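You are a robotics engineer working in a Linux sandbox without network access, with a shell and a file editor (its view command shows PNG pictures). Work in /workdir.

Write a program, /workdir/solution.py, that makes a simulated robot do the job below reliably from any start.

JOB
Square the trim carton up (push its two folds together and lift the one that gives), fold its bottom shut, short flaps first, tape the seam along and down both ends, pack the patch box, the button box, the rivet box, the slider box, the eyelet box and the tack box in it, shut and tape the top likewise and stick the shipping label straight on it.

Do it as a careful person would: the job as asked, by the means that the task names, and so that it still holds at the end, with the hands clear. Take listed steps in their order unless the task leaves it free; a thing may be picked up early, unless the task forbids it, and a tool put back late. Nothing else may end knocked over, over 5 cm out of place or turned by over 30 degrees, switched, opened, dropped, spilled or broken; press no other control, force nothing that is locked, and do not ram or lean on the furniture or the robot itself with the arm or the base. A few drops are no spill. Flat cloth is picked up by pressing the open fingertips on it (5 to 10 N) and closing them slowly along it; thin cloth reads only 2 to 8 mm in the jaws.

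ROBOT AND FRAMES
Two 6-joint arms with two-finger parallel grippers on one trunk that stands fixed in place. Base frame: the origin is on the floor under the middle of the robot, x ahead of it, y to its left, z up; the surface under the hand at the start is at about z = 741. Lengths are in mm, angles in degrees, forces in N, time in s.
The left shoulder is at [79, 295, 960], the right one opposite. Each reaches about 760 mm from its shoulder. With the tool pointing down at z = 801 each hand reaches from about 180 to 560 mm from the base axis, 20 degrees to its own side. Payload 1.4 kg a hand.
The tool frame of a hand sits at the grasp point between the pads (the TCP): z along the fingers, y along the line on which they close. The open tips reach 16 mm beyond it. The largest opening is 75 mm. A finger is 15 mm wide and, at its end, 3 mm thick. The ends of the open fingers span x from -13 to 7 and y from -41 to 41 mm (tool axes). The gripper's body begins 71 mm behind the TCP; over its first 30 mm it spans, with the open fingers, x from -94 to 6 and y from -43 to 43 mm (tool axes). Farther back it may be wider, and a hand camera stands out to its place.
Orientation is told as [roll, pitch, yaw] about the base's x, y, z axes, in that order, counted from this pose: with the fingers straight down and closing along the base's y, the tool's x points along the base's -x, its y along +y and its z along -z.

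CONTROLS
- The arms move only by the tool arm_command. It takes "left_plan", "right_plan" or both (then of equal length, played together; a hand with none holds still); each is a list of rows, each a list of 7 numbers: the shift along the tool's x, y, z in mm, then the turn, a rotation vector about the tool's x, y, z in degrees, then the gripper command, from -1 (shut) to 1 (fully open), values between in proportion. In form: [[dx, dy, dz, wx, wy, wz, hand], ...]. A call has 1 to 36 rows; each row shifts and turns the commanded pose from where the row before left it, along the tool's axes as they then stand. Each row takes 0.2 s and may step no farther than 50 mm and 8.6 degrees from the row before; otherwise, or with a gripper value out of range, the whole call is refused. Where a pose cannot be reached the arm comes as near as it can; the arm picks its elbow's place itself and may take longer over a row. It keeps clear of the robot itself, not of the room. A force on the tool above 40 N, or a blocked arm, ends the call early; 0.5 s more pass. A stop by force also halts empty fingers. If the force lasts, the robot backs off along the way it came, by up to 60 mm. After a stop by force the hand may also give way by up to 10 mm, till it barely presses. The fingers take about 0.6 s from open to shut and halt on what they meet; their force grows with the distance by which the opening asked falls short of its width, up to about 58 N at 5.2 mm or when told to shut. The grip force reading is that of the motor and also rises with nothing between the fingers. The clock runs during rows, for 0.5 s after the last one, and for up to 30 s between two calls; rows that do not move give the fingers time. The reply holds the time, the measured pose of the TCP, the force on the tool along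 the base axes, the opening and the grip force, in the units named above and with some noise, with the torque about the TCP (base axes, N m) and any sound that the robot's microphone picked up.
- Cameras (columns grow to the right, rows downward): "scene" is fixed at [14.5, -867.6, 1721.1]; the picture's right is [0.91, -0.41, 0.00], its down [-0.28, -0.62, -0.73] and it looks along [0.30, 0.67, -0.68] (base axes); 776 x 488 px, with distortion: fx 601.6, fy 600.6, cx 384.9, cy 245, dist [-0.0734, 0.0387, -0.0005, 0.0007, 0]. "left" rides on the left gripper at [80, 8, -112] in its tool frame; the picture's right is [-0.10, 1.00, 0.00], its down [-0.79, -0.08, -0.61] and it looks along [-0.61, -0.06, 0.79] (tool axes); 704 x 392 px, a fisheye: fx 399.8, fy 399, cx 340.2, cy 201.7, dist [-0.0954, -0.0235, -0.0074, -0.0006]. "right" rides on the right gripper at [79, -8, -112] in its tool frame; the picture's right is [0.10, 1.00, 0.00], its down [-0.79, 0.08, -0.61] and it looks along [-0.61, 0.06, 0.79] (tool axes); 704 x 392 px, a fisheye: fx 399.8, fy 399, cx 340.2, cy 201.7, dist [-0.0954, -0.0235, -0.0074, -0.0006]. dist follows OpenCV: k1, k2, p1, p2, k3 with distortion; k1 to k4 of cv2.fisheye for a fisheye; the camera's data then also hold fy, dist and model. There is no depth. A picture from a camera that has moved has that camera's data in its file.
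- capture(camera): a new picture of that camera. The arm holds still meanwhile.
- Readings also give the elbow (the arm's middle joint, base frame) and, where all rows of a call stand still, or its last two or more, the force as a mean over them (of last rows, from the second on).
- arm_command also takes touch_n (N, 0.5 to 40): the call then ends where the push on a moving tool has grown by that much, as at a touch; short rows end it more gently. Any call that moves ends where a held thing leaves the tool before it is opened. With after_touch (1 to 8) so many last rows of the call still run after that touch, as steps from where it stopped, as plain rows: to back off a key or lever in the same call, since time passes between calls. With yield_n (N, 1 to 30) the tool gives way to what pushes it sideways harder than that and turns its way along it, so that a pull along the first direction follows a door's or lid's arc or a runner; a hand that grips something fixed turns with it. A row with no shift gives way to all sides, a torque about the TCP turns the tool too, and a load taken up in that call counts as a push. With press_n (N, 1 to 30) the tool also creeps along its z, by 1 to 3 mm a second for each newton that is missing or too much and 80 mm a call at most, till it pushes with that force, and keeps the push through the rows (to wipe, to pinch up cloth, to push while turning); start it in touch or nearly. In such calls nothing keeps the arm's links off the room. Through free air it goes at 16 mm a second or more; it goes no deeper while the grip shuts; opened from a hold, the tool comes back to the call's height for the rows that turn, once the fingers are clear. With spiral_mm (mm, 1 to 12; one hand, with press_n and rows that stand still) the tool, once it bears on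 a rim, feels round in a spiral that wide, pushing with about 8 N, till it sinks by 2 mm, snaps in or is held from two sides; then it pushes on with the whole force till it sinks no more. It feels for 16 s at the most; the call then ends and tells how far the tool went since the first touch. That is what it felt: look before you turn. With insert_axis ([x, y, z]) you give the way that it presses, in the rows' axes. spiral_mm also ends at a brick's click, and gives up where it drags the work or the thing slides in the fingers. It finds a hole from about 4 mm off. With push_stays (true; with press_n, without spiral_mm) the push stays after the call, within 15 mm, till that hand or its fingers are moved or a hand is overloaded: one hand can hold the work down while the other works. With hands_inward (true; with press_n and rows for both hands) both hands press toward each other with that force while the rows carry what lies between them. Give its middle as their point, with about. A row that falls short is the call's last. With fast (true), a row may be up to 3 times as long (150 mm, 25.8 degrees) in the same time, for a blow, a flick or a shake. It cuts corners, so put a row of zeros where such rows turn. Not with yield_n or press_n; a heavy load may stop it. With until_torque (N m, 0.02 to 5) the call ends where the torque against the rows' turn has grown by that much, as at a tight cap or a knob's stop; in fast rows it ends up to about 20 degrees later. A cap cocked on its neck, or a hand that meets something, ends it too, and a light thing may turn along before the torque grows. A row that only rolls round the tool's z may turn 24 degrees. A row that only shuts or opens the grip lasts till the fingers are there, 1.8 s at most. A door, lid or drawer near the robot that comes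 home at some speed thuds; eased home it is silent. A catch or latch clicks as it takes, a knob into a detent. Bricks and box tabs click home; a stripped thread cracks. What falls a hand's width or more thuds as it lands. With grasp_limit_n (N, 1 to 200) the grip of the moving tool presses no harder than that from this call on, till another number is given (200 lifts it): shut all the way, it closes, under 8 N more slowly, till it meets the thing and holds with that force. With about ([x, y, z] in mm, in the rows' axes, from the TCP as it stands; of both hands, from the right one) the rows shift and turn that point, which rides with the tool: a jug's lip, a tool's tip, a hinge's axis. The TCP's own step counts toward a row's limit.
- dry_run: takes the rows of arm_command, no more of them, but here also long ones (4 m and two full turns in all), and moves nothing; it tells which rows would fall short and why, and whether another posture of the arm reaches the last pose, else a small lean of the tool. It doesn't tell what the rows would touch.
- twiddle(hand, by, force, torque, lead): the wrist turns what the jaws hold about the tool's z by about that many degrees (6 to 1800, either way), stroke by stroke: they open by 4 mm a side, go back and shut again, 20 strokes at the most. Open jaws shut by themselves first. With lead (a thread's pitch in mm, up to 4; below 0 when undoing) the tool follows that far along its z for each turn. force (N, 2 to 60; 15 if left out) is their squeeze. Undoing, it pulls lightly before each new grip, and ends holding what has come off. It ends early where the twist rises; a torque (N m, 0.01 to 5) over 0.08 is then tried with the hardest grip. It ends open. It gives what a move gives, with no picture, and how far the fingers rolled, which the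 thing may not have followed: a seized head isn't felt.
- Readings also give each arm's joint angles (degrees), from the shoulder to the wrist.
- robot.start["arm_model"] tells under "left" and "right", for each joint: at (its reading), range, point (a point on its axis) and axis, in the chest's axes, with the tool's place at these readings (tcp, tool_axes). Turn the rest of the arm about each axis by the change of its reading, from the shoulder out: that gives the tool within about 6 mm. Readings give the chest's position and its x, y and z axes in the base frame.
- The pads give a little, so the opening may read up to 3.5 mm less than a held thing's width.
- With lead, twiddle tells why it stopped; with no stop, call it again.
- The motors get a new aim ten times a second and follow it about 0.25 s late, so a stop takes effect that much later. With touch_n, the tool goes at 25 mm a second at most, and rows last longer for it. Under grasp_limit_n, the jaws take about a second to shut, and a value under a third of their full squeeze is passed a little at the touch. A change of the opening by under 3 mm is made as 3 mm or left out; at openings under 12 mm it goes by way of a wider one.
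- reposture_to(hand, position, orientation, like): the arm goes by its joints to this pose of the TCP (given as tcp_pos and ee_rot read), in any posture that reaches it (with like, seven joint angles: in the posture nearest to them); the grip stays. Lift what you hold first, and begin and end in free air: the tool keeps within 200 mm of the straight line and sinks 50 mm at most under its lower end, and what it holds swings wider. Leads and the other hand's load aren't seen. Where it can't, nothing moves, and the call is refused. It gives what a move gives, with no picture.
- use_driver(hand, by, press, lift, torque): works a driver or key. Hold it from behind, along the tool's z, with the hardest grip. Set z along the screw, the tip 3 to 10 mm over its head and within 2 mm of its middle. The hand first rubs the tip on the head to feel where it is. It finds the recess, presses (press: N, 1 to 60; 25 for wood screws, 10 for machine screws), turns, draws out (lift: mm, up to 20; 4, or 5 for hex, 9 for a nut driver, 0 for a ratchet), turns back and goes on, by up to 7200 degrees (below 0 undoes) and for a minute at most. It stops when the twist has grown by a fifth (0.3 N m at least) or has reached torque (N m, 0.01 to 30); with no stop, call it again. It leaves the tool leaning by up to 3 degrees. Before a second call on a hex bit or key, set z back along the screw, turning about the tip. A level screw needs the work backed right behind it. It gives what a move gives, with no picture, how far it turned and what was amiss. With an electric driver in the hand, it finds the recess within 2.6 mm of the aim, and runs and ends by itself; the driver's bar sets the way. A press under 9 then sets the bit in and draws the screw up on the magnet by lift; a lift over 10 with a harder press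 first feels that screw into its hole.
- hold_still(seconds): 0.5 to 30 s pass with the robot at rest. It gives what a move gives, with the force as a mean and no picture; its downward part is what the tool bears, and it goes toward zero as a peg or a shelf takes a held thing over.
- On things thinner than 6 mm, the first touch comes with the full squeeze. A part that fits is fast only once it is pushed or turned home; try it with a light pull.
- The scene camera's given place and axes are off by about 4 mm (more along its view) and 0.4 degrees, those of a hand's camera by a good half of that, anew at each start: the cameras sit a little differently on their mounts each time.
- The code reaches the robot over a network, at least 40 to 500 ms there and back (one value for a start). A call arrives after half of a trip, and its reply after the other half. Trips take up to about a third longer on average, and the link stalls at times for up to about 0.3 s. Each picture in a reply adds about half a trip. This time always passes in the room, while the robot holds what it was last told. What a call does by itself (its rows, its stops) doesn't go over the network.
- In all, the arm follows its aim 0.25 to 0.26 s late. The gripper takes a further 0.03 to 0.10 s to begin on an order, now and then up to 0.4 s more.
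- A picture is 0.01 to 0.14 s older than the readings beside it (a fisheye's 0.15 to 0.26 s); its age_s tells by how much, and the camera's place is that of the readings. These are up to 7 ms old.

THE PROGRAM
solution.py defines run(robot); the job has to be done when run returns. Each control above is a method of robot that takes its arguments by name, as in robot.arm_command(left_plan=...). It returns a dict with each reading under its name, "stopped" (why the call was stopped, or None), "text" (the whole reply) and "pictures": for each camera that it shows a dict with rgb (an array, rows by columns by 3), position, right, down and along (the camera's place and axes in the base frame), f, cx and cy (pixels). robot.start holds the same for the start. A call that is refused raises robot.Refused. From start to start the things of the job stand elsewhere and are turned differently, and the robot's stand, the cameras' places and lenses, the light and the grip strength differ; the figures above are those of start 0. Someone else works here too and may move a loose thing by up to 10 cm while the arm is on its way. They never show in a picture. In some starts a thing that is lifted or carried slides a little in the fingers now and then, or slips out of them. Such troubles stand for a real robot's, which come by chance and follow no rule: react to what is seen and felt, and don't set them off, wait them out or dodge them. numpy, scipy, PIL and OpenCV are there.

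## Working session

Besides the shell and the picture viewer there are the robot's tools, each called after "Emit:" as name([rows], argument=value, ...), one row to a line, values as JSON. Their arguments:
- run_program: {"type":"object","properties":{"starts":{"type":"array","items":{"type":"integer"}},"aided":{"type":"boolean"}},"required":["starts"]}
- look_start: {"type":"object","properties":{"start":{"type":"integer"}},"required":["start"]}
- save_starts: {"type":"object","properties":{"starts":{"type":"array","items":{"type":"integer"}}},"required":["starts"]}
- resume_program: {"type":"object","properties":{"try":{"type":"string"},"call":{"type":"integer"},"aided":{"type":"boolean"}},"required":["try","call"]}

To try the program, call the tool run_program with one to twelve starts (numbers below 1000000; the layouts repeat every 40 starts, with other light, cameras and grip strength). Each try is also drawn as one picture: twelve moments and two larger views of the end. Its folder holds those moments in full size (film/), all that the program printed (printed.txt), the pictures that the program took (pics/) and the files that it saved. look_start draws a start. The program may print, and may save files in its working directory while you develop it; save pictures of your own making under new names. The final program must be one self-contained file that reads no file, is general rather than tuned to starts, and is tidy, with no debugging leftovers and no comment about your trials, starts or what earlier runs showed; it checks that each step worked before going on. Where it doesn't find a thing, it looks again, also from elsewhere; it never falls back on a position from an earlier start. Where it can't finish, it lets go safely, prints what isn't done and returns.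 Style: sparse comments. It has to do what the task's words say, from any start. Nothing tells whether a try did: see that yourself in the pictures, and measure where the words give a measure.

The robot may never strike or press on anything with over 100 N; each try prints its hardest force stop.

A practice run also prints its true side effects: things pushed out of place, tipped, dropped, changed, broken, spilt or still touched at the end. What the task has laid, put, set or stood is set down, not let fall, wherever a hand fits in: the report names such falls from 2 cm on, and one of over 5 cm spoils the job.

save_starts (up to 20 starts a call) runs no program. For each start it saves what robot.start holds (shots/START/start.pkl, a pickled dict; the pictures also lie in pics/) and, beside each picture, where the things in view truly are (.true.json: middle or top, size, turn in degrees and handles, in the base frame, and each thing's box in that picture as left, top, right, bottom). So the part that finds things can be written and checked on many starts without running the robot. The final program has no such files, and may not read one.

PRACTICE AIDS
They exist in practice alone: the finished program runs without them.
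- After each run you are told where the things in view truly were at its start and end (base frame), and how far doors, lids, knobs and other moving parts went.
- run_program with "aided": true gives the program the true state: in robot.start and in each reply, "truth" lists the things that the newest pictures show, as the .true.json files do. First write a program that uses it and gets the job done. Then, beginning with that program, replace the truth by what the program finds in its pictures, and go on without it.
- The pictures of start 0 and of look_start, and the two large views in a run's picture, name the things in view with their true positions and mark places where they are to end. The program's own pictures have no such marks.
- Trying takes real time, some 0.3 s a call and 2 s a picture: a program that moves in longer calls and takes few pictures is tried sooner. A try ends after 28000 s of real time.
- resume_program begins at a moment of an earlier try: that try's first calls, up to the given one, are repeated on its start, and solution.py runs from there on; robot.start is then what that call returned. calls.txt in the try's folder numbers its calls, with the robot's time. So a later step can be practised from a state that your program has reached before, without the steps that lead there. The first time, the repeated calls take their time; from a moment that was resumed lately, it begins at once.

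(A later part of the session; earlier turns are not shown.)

```bash
cd /workdir && ls && wc -l src/*.py devlib.py mk.py && cat src/a_math.py
```

```text
allmock.sh
base.py
bot0.py
c1.py
c2.py
c3.py
c4.py
c5.py
c6.py
c7.py
c8.py
c9.py
crop.py
dev.py
dev2.py
devlib.py
geo.py
h1.py
h2.py
k10.py
k11.py
k12.py
k13.py
k14.py
k15.py
k16.py
k17.py
k18.py
k19.py
k20.py
k21.py
k22.py
k23.py
k24.py
k25.py
k26.py
k27.py
k28.py
k29.py
k9.py
last.sh
lastpic.sh
lg.sh
mk.py
mont.py
old
pics
r1.py
report.sh
runs
shots
sm.sh
solution.py
src
start0
t1.py
t2.py
t3.py
tmp
vw.py
   206 src/a_math.py
   320 src/b_arms.py
    93 src/b_shapes.py
    69 src/c_calib.py
   416 src/d_see.py
   177 src/e_grips.py
   311 src/f_job.py
   121 src/g_tape.py
   151 src/h_boxes.py
    53 src/i_label.py
    10 src/z_run.py
   200 devlib.py
    94 mk.py
  2221 total
import itertools
import math
import re
from contextlib import contextmanager

import cv2
import numpy as np
from scipy.optimize import least_squares
from scipy.spatial.distance import cdist
from scipy.spatial.transform import Rotation as Rot

R_DOWN = np.diag([-1.0, 1.0, -1.0])
EX, EY, EZ = np.eye(3)
SIDES = ("left", "right")
OTHER = {"left": "right", "right": "left"}
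SIGN = {"left": 1, "right": -1}
TABLE = 741.0
OPEN, SHUT = 1.0, -1.0


class Failed(Exception):
    pass


class Lost(Failed):
    """A thing is not where it was thought to be."""


def cos(deg):
    return math.cos(math.radians(deg))


def sin(deg):
    return math.sin(math.radians(deg))


def norm(v):
    return float(np.linalg.norm(v))


def V(*a):
    return np.array(a, float)


def unit(v):
    v = np.asarray(v, float)
    return v / np.linalg.norm(v)


def turn(axis, deg):
    return Rot.from_rotvec(unit(axis) * math.radians(deg)).as_matrix()


def rz(deg):
    return turn(EZ, deg)


def rpy(r, p, y):
    return Rot.from_euler("xyz", [r, p, y], degrees=True).as_matrix() @ R_DOWN


def to_rpy(R):
    return Rot.from_matrix(R @ R_DOWN.T).as_euler("xyz", degrees=True)


def rotvec(R):
    return np.degrees(Rot.from_matrix(R).as_rotvec())


def from_rotvec(w):
    return Rot.from_rotvec(np.radians(w)).as_matrix()


def axes(z, x):
    """Tool orientation with fingers along z and the camera side toward x."""
    z = unit(z)
    x = unit(np.asarray(x, float) - z * np.dot(x, z))
    return np.column_stack([x, np.cross(z, x), z])


def wrap(a, period=360.0):
    return (a + period / 2) % period - period / 2


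class Kin:
    """Forward and inverse kinematics of one arm, base frame."""
    J = [0, 1, 3, 4, 5, 6]

    def __init__(self, model, chest):
        self.at = np.array(model["at"])[self.J]
        self.lim = np.array(model["range"])[self.J]
        self.pt = np.array(model["point"])[self.J] + chest
        self.ax = np.array([unit(model["axis"][j]) for j in self.J])
        self.tcp = np.array(model["tcp"]) + chest
        self.R0 = Rot.from_matrix(np.array(model["tool_axes"]).T).as_matrix()
        self.K = [np.array([[0, -a[2], a[1]], [a[2], 0, -a[0]], [-a[1], a[0], 0]]) for a in self.ax]
        self.base = np.zeros(3)
        self.sign = np.sign(self.pt[0, 1])

    def chain(self, q):
        R, t = np.eye(3), self.base
        pts, axs = [], []
        for i in range(6):
            pts.append(R @ self.pt[i] + t)
            axs.append(R @ self.ax[i])
            a = math.radians(q[i] - self.at[i])
            Ri = np.eye(3) + math.sin(a) * self.K[i] + (1 - math.cos(a)) * self.K[i] @ self.K[i]
            t = t + R @ (self.pt[i] - Ri @ self.pt[i])
            R = R @ Ri
        return R @ self.tcp + t, R @ self.R0, np.array(pts), np.array(axs)

    def jac(self, q):
        p, R, pts, axs = self.chain(q)
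        return p, R, np.vstack([np.cross(axs, p - pts).T, axs.T])

    def rough(self, p, R):
        """The elbow-up joint angles in closed form, whatever the joints' limits; None if the pose is too far."""
        x, y, z = p + R @ V(-43.7, 0, -166.5) - self.base - V(*self.pt[0, :2], self.pt[1, 2])
        forward, sideways = V(x, y, 0) / math.hypot(x, y), V(-y, x, 0) / math.hypot(x, y)
        pitch = math.atan2(R[:, 2] @ forward, R[2, 2]) % (2 * math.pi)
        x, z = math.hypot(x, y) - 20 - 73.9 * math.sin(pitch), z - 73.9 * math.cos(pitch)
        bend = (x * x + z * z - 264.05 ** 2 - 252.2 ** 2) / (2 * 264.05 * 252.2)
        if abs(bend) > 0.999:
            return None
        bend = math.acos(bend)
        shoulder = math.atan2(x, z) - math.atan2(252.2 * math.sin(bend), 264.05 + 252.2 * math.cos(bend))
        axis = EZ * math.sin(pitch) - forward * math.cos(pitch)
        q = np.degrees([-self.sign * math.atan2(forward[1], forward[0]), shoulder, bend, pitch - shoulder - bend,
                        math.acos(np.clip(-self.sign * R[:, 2] @ sideways, -1, 1)), self.sign * math.atan2(-R[:, 1] @ axis, -R[:, 0] @ axis)])
        return wrap(q + V(0, 0, 13.74, -13.74, 0, 0))

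    def ik(self, p, R, q, n=40):
        q = np.array(q, float)
        W = V(1, 1, 1, 200, 200, 200)
        for _ in range(n):
            pc, Rc, J = self.jac(q)
            e = np.r_[p - pc, Rot.from_matrix(R @ Rc.T).as_rotvec()] * W
            if np.abs(e).max() < 0.05:
                break
            J = J * W[:, None]
            dq = np.degrees(np.linalg.solve(J.T @ J + 50 * np.eye(6), J.T @ e))
            q = np.clip(q + dq * min(1, 25 / np.abs(dq).max()), self.lim[:, 0], self.lim[:, 1])
        return q, float(np.linalg.norm(e))

    def sag(self, q):
        """How far the links and gears give under their own weight, in degrees a joint."""
        p, R, pts, axs = self.chain(q)
        masses = ((1.3, (pts[1] + pts[2]) / 2), (1.0, (pts[2] + pts[3]) / 2), (0.45, (pts[3] + pts[4]) / 2), (0.35, pts[5]),
                  (0.7, p + R @ V(-35, 0, -90)))
        torque = np.zeros(6)
        for j, (mass, at) in enumerate(masses, 2):
            arm = at - pts[:j]
            torque[:j] += (axs[:j, 1] * arm[:, 0] - axs[:j, 0] * arm[:, 1]) * mass * 0.00981
        return V(0, 0.07, 0, 0.34, 0.55, 0) * torque + V(0, -0.08, 0.13, 0.13, 0.1, 0) * np.tanh(torque / 0.05)

    def margin(self, q):
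        return float(np.minimum(q - self.lim[:, 0], self.lim[:, 1] - q).min())


class Cam:
    """One picture with its camera model; R's columns are right, down, along."""

    def __init__(self, pic):
        self.rgb = np.asarray(pic["rgb"])
        self.p = np.array(pic["position"], float)
        self.R = Rot.from_matrix(np.column_stack([pic["right"], pic["down"], pic["along"]])).as_matrix()
        self.f = V(pic["f"], pic.get("fy", pic["f"]))
        self.c = V(pic["cx"], pic["cy"])
        self.k = np.array(pic["dist"], float)
        self.fish = pic["model"] == "fisheye"
        self.h, self.w = self.rgb.shape[:2]

    def local(self, X):
        k = self.k
        if self.fish:
            r = np.hypot(X[..., 0], X[..., 1]) + 1e-9
            t = np.arctan2(r, X[..., 2])
            t2 = np.minimum(t, 1.25) ** 2
            d = t * (1 + t2 * (k[0] + t2 * (k[1] + t2 * (k[2] + t2 * k[3]))))
            return X[..., :2] * (d / r)[..., None] * self.f + self.c
        z = np.maximum(X[..., 2], 1.0)
        x, y = X[..., 0] / z, X[..., 1] / z
        r2 = np.minimum(x * x + y * y, 1.5)
        s = 1 + r2 * (k[0] + r2 * (k[1] + r2 * k[4]))
        u = x * s + 2 * k[2] * x * y + k[3] * (r2 + 2 * x * x)
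        v = y * s + k[2] * (r2 + 2 * y * y) + 2 * k[3] * x * y
        return np.stack([u, v], -1) * self.f + self.c

    def project(self, P):
        return self.local((np.asarray(P, float) - self.p) @ self.R)

    def rays(self, uv):
        uv = np.asarray(uv, float)
        K = np.array([[self.f[0], 0, self.c[0]], [0, self.f[1], self.c[1]], [0, 0, 1]])
        fn = cv2.fisheye.undistortPoints if self.fish else cv2.undistortPoints
        xy = fn(uv.reshape(-1, 1, 2), K, self.k).reshape(uv.shape)
        d = np.concatenate([xy, np.ones(xy.shape[:-1] + (1,))], -1) @ self.R.T
        return d / np.linalg.norm(d, axis=-1, keepdims=True)

    def hit(self, uv, z):
        d = self.rays(uv)
        return self.p + d * ((z - self.p[2]) / d[..., 2])[..., None]

    def sample(self, P, img=None):
        uv = self.project(P).astype(np.float32)
        return cv2.remap(self.rgb if img is None else img, uv[..., 0], uv[..., 1], cv2.INTER_LINEAR)
```

```bash
cd /workdir && cat src/b_arms.py
```

```text
# ---------------------------------------------------------------- arms

STIFFNESS = V(80, 80, 80, 10, 10, 10) * 1000
FRICTION = V(0.6, 1.0, 1.0, 0.25, 0.15, 0.15) * 1000
SLACK = V(0.25, 0.62, 0.2, 0.2, 0.25, 0.25)
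PLAY = V(-0.45, -0.05, -0.03, -0.06, -0.03, -0.14)
PARK = V(-60, 10, 85, 60, 90, 0)
TIP = V(-3, 0, 16)


def block(centre, half, R=np.eye(3)):
    return np.asarray(centre, float), R, np.asarray(half, float)


def back(pose, by, *grip):
    return (pose[0] - pose[1][:, 2] * by, pose[1], *grip)


def raised(pose, by):
    return (pose[0] + EZ * by, *pose[1:])


def opening(width):
    return min(OPEN, width / 37.5 - 1)


def hand_spheres(width):
    """Rows of x, y, z and radius that cover the hand, in its tool frame."""
    S = []
    for z in (13, -3, -20, -38, -57):
        thick = 1.5 + (16 - z) * 0.155
        for x in np.linspace(6 - thick * 1.3, -10 - (16 - z) * 0.93, 2 + (16 - z) // 22):
            S += [(x, s * (width / 2 + thick), z, thick) for s in (1, -1)]
    S += [(x, y, -86, 16) for x in np.linspace(-80, -8, 4) for y in (-29, 0, 29)]
    S += [(-44, 0, z, 42) for z in (-130, -165)]
    S += [(25, 0, -110, 12), (50, 0, -115, 12), (87, 0, -121, 34)]
    return np.array(S, float)


class Arms:
    """Moves the arms in true coordinates; a pose is (position, rotation[, grip])."""

    def __init__(self, robot):
        self.robot = robot
        self.last = robot.start
        chest = np.array(robot.start["chest position"])
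        self.nominal, self.kin = ({s: Kin(robot.start["arm_model"][s], chest) for s in SIDES} for _ in range(2))
        self.sent = {s: self.reading(s) for s in SIDES}
        self.grip = {s: opening(self.width(s)) for s in SIDES}
        self.slack = {s: np.zeros(6) for s in SIDES}
        self.holds, self.load, self.weight = {}, {}, {}
        for s in SIDES:
            self.release(s)
        self.room = {"table": [block((700, 0, TABLE - 100), (560, 1500, 100))],
                     "fixed": [block((42, 0, 765), (123, 430, 100)), block((960, 0, 1000), (100, 900, 300)), block((-48, 0, 1200), (45, 45, 400))]}
        self.correct({s: np.zeros(15) for s in SIDES})

    @contextmanager
    def supposing(self, grip, *without):
        """For planning: the fingers stand at grip, and some things don't count as obstacles."""
        room, grips = self.room, self.grip
        self.room, self.grip = {name: group for name, group in room.items() if name not in without}, dict.fromkeys(SIDES, grip)
        try:
            yield
        finally:
            self.room, self.grip = room, grips

    def correct(self, errors):
        self.error = errors
        for s, e in errors.items():
            self.kin[s].base, self.kin[s].lim = e[6:9], self.nominal[s].lim + e[:6, None] + V(2, -2)
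        self.cmd = {s: self.kin[s].chain(self.aim(s))[:2] for s in SIDES}

    def reading(self, s):
        return np.array(self.last[s + "_tcp_pos"], float), rpy(*self.last[s + "_ee_rot"])

    def width(self, s):
        return self.last[s + "_grip_width"]

    def motors(self, s, pose):
        return self.nominal[s].ik(*pose, np.array(self.last[s + "_joint angles"])[Kin.J])[0]

    def droop(self, s, q):
        """How far the motors give under what the hand carries."""
        weight, point = self.weight[s]
        return np.degrees(-weight * self.lever(s, q, point)[2] / STIFFNESS) if weight else 0.0

    def true(self, s, motors):
        q = motors + self.error[s][:6]
        return q + self.kin[s].sag(q)

    def aim(self, s):
        q = self.true(s, self.motors(s, self.sent[s]))
        return q + self.droop(s, q)

    def q(self, s):
        motors = self.motors(s, self.reading(s))
        return self.true(s, motors) + PLAY * (self.motors(s, self.sent[s]) - motors)

    def pose(self, s):
        return self.kin[s].chain(self.q(s))[:2]

    def point(self, s, point):
        p, R = self.pose(s)
        return p + R @ point

    def solve(self, s, p, R):
        """Joint angles for a pose, or None."""
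        q = self.kin[s].rough(p, R)
        if q is None or self.kin[s].margin(q) < -0.5:
            return None
        q, miss = self.kin[s].ik(p, R, q)
        return q if miss < 0.5 else None

    def ease(self, s, poses, floor=-99):
        """The least room, in the joints and around the arm, along a row of poses; gives up at floor."""
        qs = [self.kin[s].rough(*pose[:2]) for pose in poses]
        least = min(-99 if q is None else min(self.kin[s].margin(q), q[2] - 22) for q in qs)
        for q in qs:
            if least > floor:
                least = min(least, 2 * self.clearance({OTHER[s]: PARK, s: q}, [s]))
        return least

    def easiest(self, s, options, enough=99):
        """Of (choice, poses) pairs, the room and the choice of the first with enough room, else of the one with most."""
        best = -99, None
        for choice, poses in options:
            room = self.ease(s, poses, best[0]) if best[0] < enough else -99
            if room > best[0]:
                best = room, choice
        return best

    def lever(self, s, q, point):
        _, R, J = self.kin[s].jac(q)
        return J[:3] + np.cross(J[3:].T, R @ point).T

    def force(self, s, point):
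        """The force that the hand exerts at a point of the tool, from how far the joints lag."""
        q = self.true(s, self.motors(s, self.reading(s)))
        torque = STIFFNESS * np.radians(self.aim(s) - q)
        return np.linalg.lstsq(self.lever(s, q, point).T / FRICTION[:, None], torque / FRICTION, rcond=None)[0]

    def bend(self, s, pose, force, point):
        """The command that brings the soft arm to a pose while it exerts a force there."""
        q = self.solve(s, pose[0], pose[1])
        if q is None:
            raise Failed("a pose is out of reach")
        kin = self.kin[s]
        q = np.clip(q + np.degrees(self.lever(s, q, point).T @ force / STIFFNESS), kin.lim[:, 0] + 1, kin.lim[:, 1] - 1)
        return (*kin.chain(q)[:2], *pose[2:])

    def play(self, paths, **options):
        """Sends one row for each pose; returns why it was stopped, if it was."""
        orders = {s: [] for s in paths}
        for s, path in paths.items():
            q = self.aim(s)
            for p, R, _ in path:
                before, (q, miss) = q, self.kin[s].ik(p, R, q)
                if miss > 1.5:
                    raise Failed("a pose is out of reach")
                self.slack[s] = np.clip(self.slack[s] + q - before, -SLACK, SLACK)
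                orders[s].append(self.nominal[s].chain(q - self.error[s][:6] - self.kin[s].sag(q) - self.droop(s, q))[:2])
        first = 0
        while first < max(map(len, paths.values())):
            plans = {s + "_plan": [] for s in paths}
            for s, path in paths.items():
                for (p, R), (*pose, grip) in zip(orders[s][first:first + 36], path[first:first + 36]):
                    p0, R0 = self.sent[s]
                    row = np.r_[R0.T @ (p - p0), rotvec(R0.T @ R)]
                    row *= min(1, 49.5 / (norm(row[:3]) + 1e-9), 8.5 / (norm(row[3:]) + 1e-9)) * (norm(row) > 0.2)
                    plans[s + "_plan"].append([*row.tolist(), float(np.clip(grip, SHUT, OPEN))])
                    self.sent[s] = p0 + R0 @ row[:3], R0 @ from_rotvec(row[3:])
                    self.cmd[s], self.grip[s] = tuple(pose), grip
            self.last = self.robot.arm_command(**plans, **options)
            stopped = self.last["stopped"] or ("held back" if "would meet" in self.last["text"] else "")
            if stopped:
                self.sent.update({s: self.reading(s) for s in SIDES if s in paths or s in stopped})
                self.correct(self.error)
            slipped = re.search(r"row (\d+) \((\w+) hand\): the held thing left", stopped)
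            for s, width in self.holds.items():
                if width is not None and (self.width(s) < width - 7 or slipped and slipped[2] == s):
                    self.release(s)
                    raise Lost("a held thing slipped out of the fingers")
            if stopped and not slipped:
                return stopped
            first += max(int(slipped[1]) - 1, 0) if slipped else 36
        return None

    def release(self, s):
        self.holds[s], self.load[s], self.weight[s] = None, np.zeros((0, 4)), (0.0, np.zeros(3))

    def go(self, step=30, rows=1, **options):
        """Straight lines through the poses given under left and right, in step with each other."""
        ways = {s: options.pop(s) for s in SIDES if s in options}
        ways = {s: w if isinstance(w, list) else [w] for s, w in ways.items()}
        at = {s: (*self.cmd[s], self.grip[s]) for s in ways}
        paths = {s: [] for s in ways}
        for k in range(max(map(len, ways.values()))):
            to = {s: (*w[min(k, len(w) - 1)], at[s][2])[:3] for s, w in ways.items()}
            spin = {s: rotvec(at[s][1].T @ to[s][1]) for s in ways}
            n = max([rows] + [math.ceil(max(norm(to[s][0] - at[s][0]) / step, norm(spin[s]) / min(8, step / 2))) for s in ways])
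            for s in ways:
                paths[s] += [(at[s][0] + (to[s][0] - at[s][0]) * i / n, at[s][1] @ from_rotvec(spin[s] * i / n), to[s][2])
                             for i in range(1, n + 1)]
            at = to
        return self.play(paths, **options)

    def reach(self, s, pose, tries=1, step=15, tolerance=1.5):
        """Goes straight to a pose, making up for each joint's lag and friction; returns by how much it was missed."""
        goal = self.solve(s, pose[0], pose[1])
        if goal is None:
            raise Failed("a pose is out of reach")
        for _ in range(tries):
            way = goal - self.q(s)
            lead = (SLACK * np.clip(way / 0.3, -1, 1) - self.slack[s]) * (way * self.slack[s] < 0.5 * SLACK * np.abs(way)) * (np.abs(way) > 0.12)
            order = goal + np.clip(self.aim(s) - self.q(s) + 0.8 * lead, -3, 3)
            self.go(step=step, rows=2, **{s: (*self.kin[s].chain(order)[:2], *pose[2:])})
            miss = self.pose(s)[0] - pose[0]
            if norm(miss) < tolerance:
                break
        return miss

    def jaws(self, s, grip, **options):
        self.go(rows=3, **{s: (*self.cmd[s], grip)}, **options)
        return self.width(s)

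    def spheres(self, s, q):
        p, R, joints, axs = self.kin[s].chain(q)
        hand = np.vstack([hand_spheres(37.5 * (self.grip[s] + 1)), self.load[s]])
        links = np.vstack([joints[4] + axs[4] * 22, (joints[3] + joints[4]) / 2, np.linspace(joints[3], joints[2], 7),
                           np.linspace(joints[2], joints[1], 5)[1:], [joints[0] + EZ * z for z in (-10, -70)]])
        return np.vstack([hand[:, :3] @ R.T + p, links]), np.r_[hand[:, 3], np.full(len(links), 38)]

    def clearance(self, qs, moving):
        boxes = [b for group in self.room.values() for b in group]
        centre, turned, half = (np.array(a) for a in zip(*boxes))
        body = {s: self.spheres(s, q) for s, q in qs.items()}
        (P, r), (Q, t) = body["left"], body["right"]
        least = (cdist(P, Q) - r[:, None] - t).min() - 20
        for s in moving:
            P, r = body[s]
            outside = np.abs(np.einsum("bpi,bij->bpj", P[:-2] - centre[:, None], turned)) - half[:, None]
            least = min(least, (np.linalg.norm(np.maximum(outside, 0), axis=2) - r[:-2]).min(),
                        (cdist(P[:-13], P[-6:]) - r[:-13, None] - r[-6:]).min())
        return least

    def route(self, goals, margin, tries):
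        """A smooth curve in joint space that keeps clear of the room and the other arm."""
        now = {s: self.aim(s) for s in SIDES}
        ends = [self.clearance(now, goals), self.clearance({**now, **goals}, goals)]
        if ends[1] < 0:
            return None
        rng = np.random.default_rng(0)
        for attempt in range(tries):
            spread = V(22, 14, 22, 35, 35, 30) * min(1.5, attempt / 30)
            knots = {s: np.array([now[s], *np.clip([now[s] + (q - now[s]) * f + rng.normal(size=6) * spread for f in (1 / 3, 2 / 3)],
                                                  self.kin[s].lim[:, 0] + 4, self.kin[s].lim[:, 1] - 4), q]) for s, q in goals.items()}

            def curve(t, knots=knots):
                return {s: V((1 - t) ** 3, 3 * t * (1 - t) ** 2, 3 * t * t * (1 - t), t ** 3) @ k for s, k in knots.items()}

            if all(self.clearance({**now, **curve(t)}, goals) >= min(margin, ends[0] - 3 + 100 * t, ends[1] - 3 + 100 * (1 - t))
                   for t in (np.arange(1, 37) * 17 % 37) / 37):
                return curve
        return None

    def travel(self, speed=1.0, margin=28, grip=None, still=0, **targets):
        """Moves through free air to poses or joint angles; a new grip is taken on the way."""
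        goals = {s: t if isinstance(t, np.ndarray) else self.solve(s, t[0], t[1]) for s, t in targets.items()}
        if any(q is None for q in goals.values()):
            raise Failed("a pose is out of reach")
        grips = {s: self.grip[s] if grip is None else grip[s] if isinstance(grip, dict) else grip for s in goals}
        self.grip.update({s: max(self.grip[s], g) for s, g in grips.items()})
        curve = self.route(goals, margin, 150 if len(goals) > 1 else 500)
        if curve is None and len(goals) > 1:
            for s, q in goals.items():
                self.travel(speed, margin, grips[s], still, **{s: q})
            return
        curve = curve or self.route(goals, margin / 2, 500)
        if curve is None:
            raise Failed("no free way for the arm")
        fine = np.linspace(0, 1, 41)
        poses = [[self.kin[s].chain(q)[:2] for s, q in curve(t).items()] for t in fine]
        length = np.cumsum([0] + [1e-6 + max(max(norm(b[0] - a[0]) / 44, norm(rotvec(a[1].T @ b[1])) / 7.5) for a, b in zip(*pair))
                                  for pair in zip(poses, poses[1:])])
        pace = np.ones(math.ceil(length[-1] / speed) + 1)
        pace[[0, -1]] = 0.5
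        times = np.r_[np.interp(np.cumsum(pace) / pace.sum() * length[-1], length, fine), np.ones(still)]
        if self.play({s: [(*self.kin[s].chain(curve(t)[s])[:2], grips[s]) for t in times] for s in goals}):
            raise Failed("an arm was stopped on its way")
        # The summed-up rows drift from the robot's own aim; free air shows by how much.
        for s in goals:
            if not self.weight[s][0]:
                summed = self.motors(s, self.sent[s])
                self.sent[s] = self.nominal[s].chain(summed + 0.2 * (self.motors(s, self.reading(s)) + self.slack[s] - summed))[:2]
        self.correct(self.error)

    def picture(self, camera):
        reply = self.robot.capture(camera=camera)
        self.last = {**self.last, **reply}
        cam = Cam(reply["pictures"][camera])
        if camera in SIDES:
            p, R = self.reading(camera)
            cam.side, cam.joints = camera, self.q(camera) - self.error[camera][:6]
            cam.mount = R.T @ (cam.p - p), R.T @ cam.R
            cam.p, cam.R = camera_pose(self.nominal[camera], cam, self.error[camera])
        cam.robot = np.vstack([np.column_stack(self.spheres(s, self.q(s))) for s in SIDES if s != camera])
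        return cam

    def gaze(self, s, eye, at, spin=0):
        """Joint angles that put a hand camera at eye, with the point at above the fingertips in its picture."""
        R = turn(at - eye, spin) @ axes(at - eye, EZ * (at - eye)[2]) @ turn(EY, 22)
        return self.solve(s, eye - R @ V(80, 8 * SIGN[s], -112), R)


def camera_pose(kin, cam, error):
    p, R = kin.chain(cam.joints + error[:6])[:2]
    return p + error[6:9] + R @ (cam.mount[0] + error[9:12]), R @ from_rotvec(error[12:]) @ cam.mount[1]
```

```bash
cd /workdir && cat src/b_shapes.py src/c_calib.py
```

```text
# ---------------------------------------------------------------- the things' shapes

LONG, SHORT, BOARD = 121.5, 86.5, 1.75
HINGE, FLAP = (50.5, 47.0, 50.5, 47.0), (85.0, 87.5, 85.0, 87.5)
BOXES = {"patch box": V(68, 50, 36), "button box": V(65, 45, 34), "rivet box": V(60, 42, 30),
         "slider box": V(60, 42, 30), "eyelet box": V(55, 40, 28), "tack box": V(55, 40, 28)}
LABEL, FEEDER_TOP = V(76, 44), 815.0
GUN_HEIGHT, ROLLER = 769.0, V(173, -36, 0)


def upright(yaw):
    """A carton's axes with the worked end on top; at yaw 0 the seam runs along y."""
    return rz(yaw) @ np.column_stack([EY, -EX, EZ])


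def lying(yaw):
    """A carton's axes with the worked end toward the robot."""
    return rz(yaw) @ np.column_stack([EY, -EZ, -EX])


def heading(v):
    return math.degrees(math.atan2(v[1], v[0]))


class Carton:
    """R's columns run along the seam, across it and toward the end being worked on.

    Walls 0 to 3 face -R[:, 1], R[:, 0], R[:, 1] and -R[:, 0]; flaps 0 to 3 are theirs at that end, 4 to 7 at the other.
    """

    def __init__(self, centre, R, shear=90.0, flaps=(0,) * 8):
        self.centre, self.R, self.shear, self.flaps = np.array(centre, float), R, shear, np.array(flaps, float)
        self.seam, self.across, self.end = R.T
        self.yaw = heading(rz(-90) @ self.seam)

    def panels(self):
        """Centre, axes and half sizes of the four walls and eight flaps."""
        slant = self.seam * cos(self.shear) + self.across * sin(self.shear)
        walls, flaps = [], [None] * 8
        for i, (out, run, half) in enumerate(((-SHORT * slant, self.seam, LONG), (LONG * self.seam, slant, SHORT),
                                              (SHORT * slant, -self.seam, LONG), (-LONG * self.seam, -slant, SHORT))):
            inward = np.cross(self.end, run)
            walls.append(block(self.centre + out, (half, HINGE[i], BOARD), np.column_stack([run, self.end, inward])))
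            for k, way in ((i, self.end), (i + 4, -self.end)):
                up = way * cos(self.flaps[k]) + inward * sin(self.flaps[k])
                flaps[k] = block(self.centre + out + way * HINGE[i] + up * FLAP[i] / 2, (half - 3, FLAP[i] / 2, BOARD),
                                 np.column_stack([run, up, np.cross(run, up)]))
        return walls + flaps

    def rested(self, place, R, lift=0.0):
        """The same carton, set on the table elsewhere."""
        moved = Carton(V(*place[:2], 0), R, self.shear, self.flaps)
        moved.centre[2] = TABLE + 1 + lift - min(c[2] - np.abs(T[2]) @ half for c, T, half in moved.panels())
        return moved

    def other_end(self):
        return Carton(self.centre, self.R @ np.diag([1, -1, -1]), 180 - self.shear, self.flaps[[6, 5, 4, 7, 2, 1, 0, 3]])

    def hinge(self, i):
        """The middle of a flap's crease on the standing carton, and the way out of its wall."""
        centre, R, _ = self.panels()[i]
        return centre + EZ * HINGE[i], -R[:, 2]

    def top(self):
        return self.centre + EZ * (HINGE[0] + BOARD)


def box_at(name, x, y, yaw):
    return block((x, y, TABLE + BOXES[name][2] / 2), BOXES[name] / 2, rz(yaw))


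def gun_blocks(origin, R):
    """The gun's origin lies 65 mm ahead of the middle of its handle; R's columns run ahead, toward the roll and up."""
    return [block(origin + R @ V(*at), half, R) for at, half in
            (((-62, 0, 0), (63, 12, 16)), ((61, 28, 0), (56, 56, 29)), ((140, -15, 0), (43, 32, 29)))]


def feeder_block(label, overhang=30):
    """The label's R has its first column along its short side, pointing off the feeder."""
    centre, R = label
    return block(V(*centre[:2], TABLE + 36) - R[:, 0] * (61 - overhang / 2), (55 + overhang / 2, 57, 37), R)


def footprint(blocks):
    """The corners of level blocks, halfway up."""
    return np.array([centre + R @ (half * V(i, j, 0)) for centre, R, half in blocks for i in (1, -1) for j in (1, -1)])


def distance(points, blocks):
    return min((np.linalg.norm(np.maximum(np.abs((np.asarray(points) - centre) @ R) - half, 0), axis=1).min()
                for centre, R, half in blocks), default=999)


# ---------------------------------------------------------------- self-calibration

# For each arm: joint zeros, shift of its base, shift and turn of its camera; and how far each may be off.
SPREAD = V(0.4, 0.5, 0.5, 4, 2.5, 4, 2, 2, 2, 2.4, 2.4, 2.4, 0.25, 0.25, 0.25)


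def soften(r):
    """Residuals whose squares grow only slowly for outliers."""
    return np.sign(r) * np.sqrt(np.log1p(r * r))


def finger_mask(cam):
    """True where a hand camera sees past its own fingers, open or shut."""
    mask = np.hypot(*(np.mgrid[:cam.h, :cam.w][::-1] - cam.c[:, None, None])) < 0.86 * cam.f[0]
    mask = mask.astype(np.uint8)
    outline = [(90, 392), (90, 300), (225, 135), (275, 135), (275, 310), (415, 310), (415, 125), (470, 125), (615, 295), (615, 392)]
    return cv2.fillPoly(mask, [np.array(outline)], 0)


def keypoints(cam):
    grey = cv2.cvtColor(cam.rgb, cv2.COLOR_RGB2GRAY)
    points, words = cv2.SIFT_create(contrastThreshold=0.025).detectAndCompute(grey, finger_mask(cam))
    if len(points) < 2:
        return np.zeros((2, 3)), np.zeros((2, 128))
    return cam.rays([k.pt for k in points]) @ cam.R, np.sqrt(words / words.sum(1, keepdims=True))


def ray_misses(places, turns, pairs):
    """By how many pixels the two rays of each matched point miss each other."""
    i, j = pairs[:, 0].astype(int), pairs[:, 1].astype(int)
    a, b = np.einsum("nij,nj->ni", turns[i], pairs[:, 2:5]), np.einsum("nij,nj->ni", turns[j], pairs[:, 5:8])
    base = places[j] - places[i]
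    return 400 * (np.cross(a, b) * base).sum(1) / np.sqrt((np.cross(a, base) ** 2 + np.cross(b, base) ** 2).sum(1) + 1e-9)


def fit_errors(kin, views):
    """The arms' hidden errors, from hand pictures of the same still scene."""
    found = [keypoints(view) for view in views]
    pairs = []
    for i, (rays_i, words_i) in enumerate(found):
        for j, (rays_j, words_j) in enumerate(found[:i]):
            apart = np.sqrt(np.maximum(2 - 2 * words_i @ words_j.T, 0))
            best, two = apart.argmin(1), np.partition(apart, 1, axis=1)
            good = np.flatnonzero((two[:, 0] < 0.72 * two[:, 1]) & (apart.argmin(0)[best] == np.arange(len(best))))
            if len(good) >= 6:
                pairs += [(i, j, *rays_i[k], *rays_j[best[k]]) for k in good[::1 + len(good) // 60]]
    if len(pairs) < 300:
        raise Failed("the hand cameras show too little to calibrate the arms")
    pairs = np.array(pairs)
    home = {s: kin[s].ik(V(400, 300 * SIGN[s], 800), R_DOWN, V(0, 40, 110, 30, 90, 0))[0] for s in SIDES}

    def errors(x):
        out = {s: e * SPREAD for s, e in zip(SIDES, x.reshape(2, -1))}
        for s, e in out.items():
            e[6:9] += kin[s].chain(home[s])[0] - kin[s].chain(home[s] + e[:6] + kin[s].sag(home[s]))[0]
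        return out

    def misses(x):
        error = errors(x)
        places, turns = zip(*[camera_pose(kin[view.side], view, error[view.side]) for view in views])
        return ray_misses(np.array(places), np.array(turns), pairs)

    x = np.zeros(2 * len(SPREAD))
    for scale in (16, 5, 2, 0.8):
        x = least_squares(lambda x, scale=scale: np.r_[soften(misses(x) / scale) * 0.4, x], x, max_nfev=10).x
    note("calibration: %d pairs, median miss %.2f px" % (len(pairs), np.median(np.abs(misses(x)))))
    return errors(x)
```

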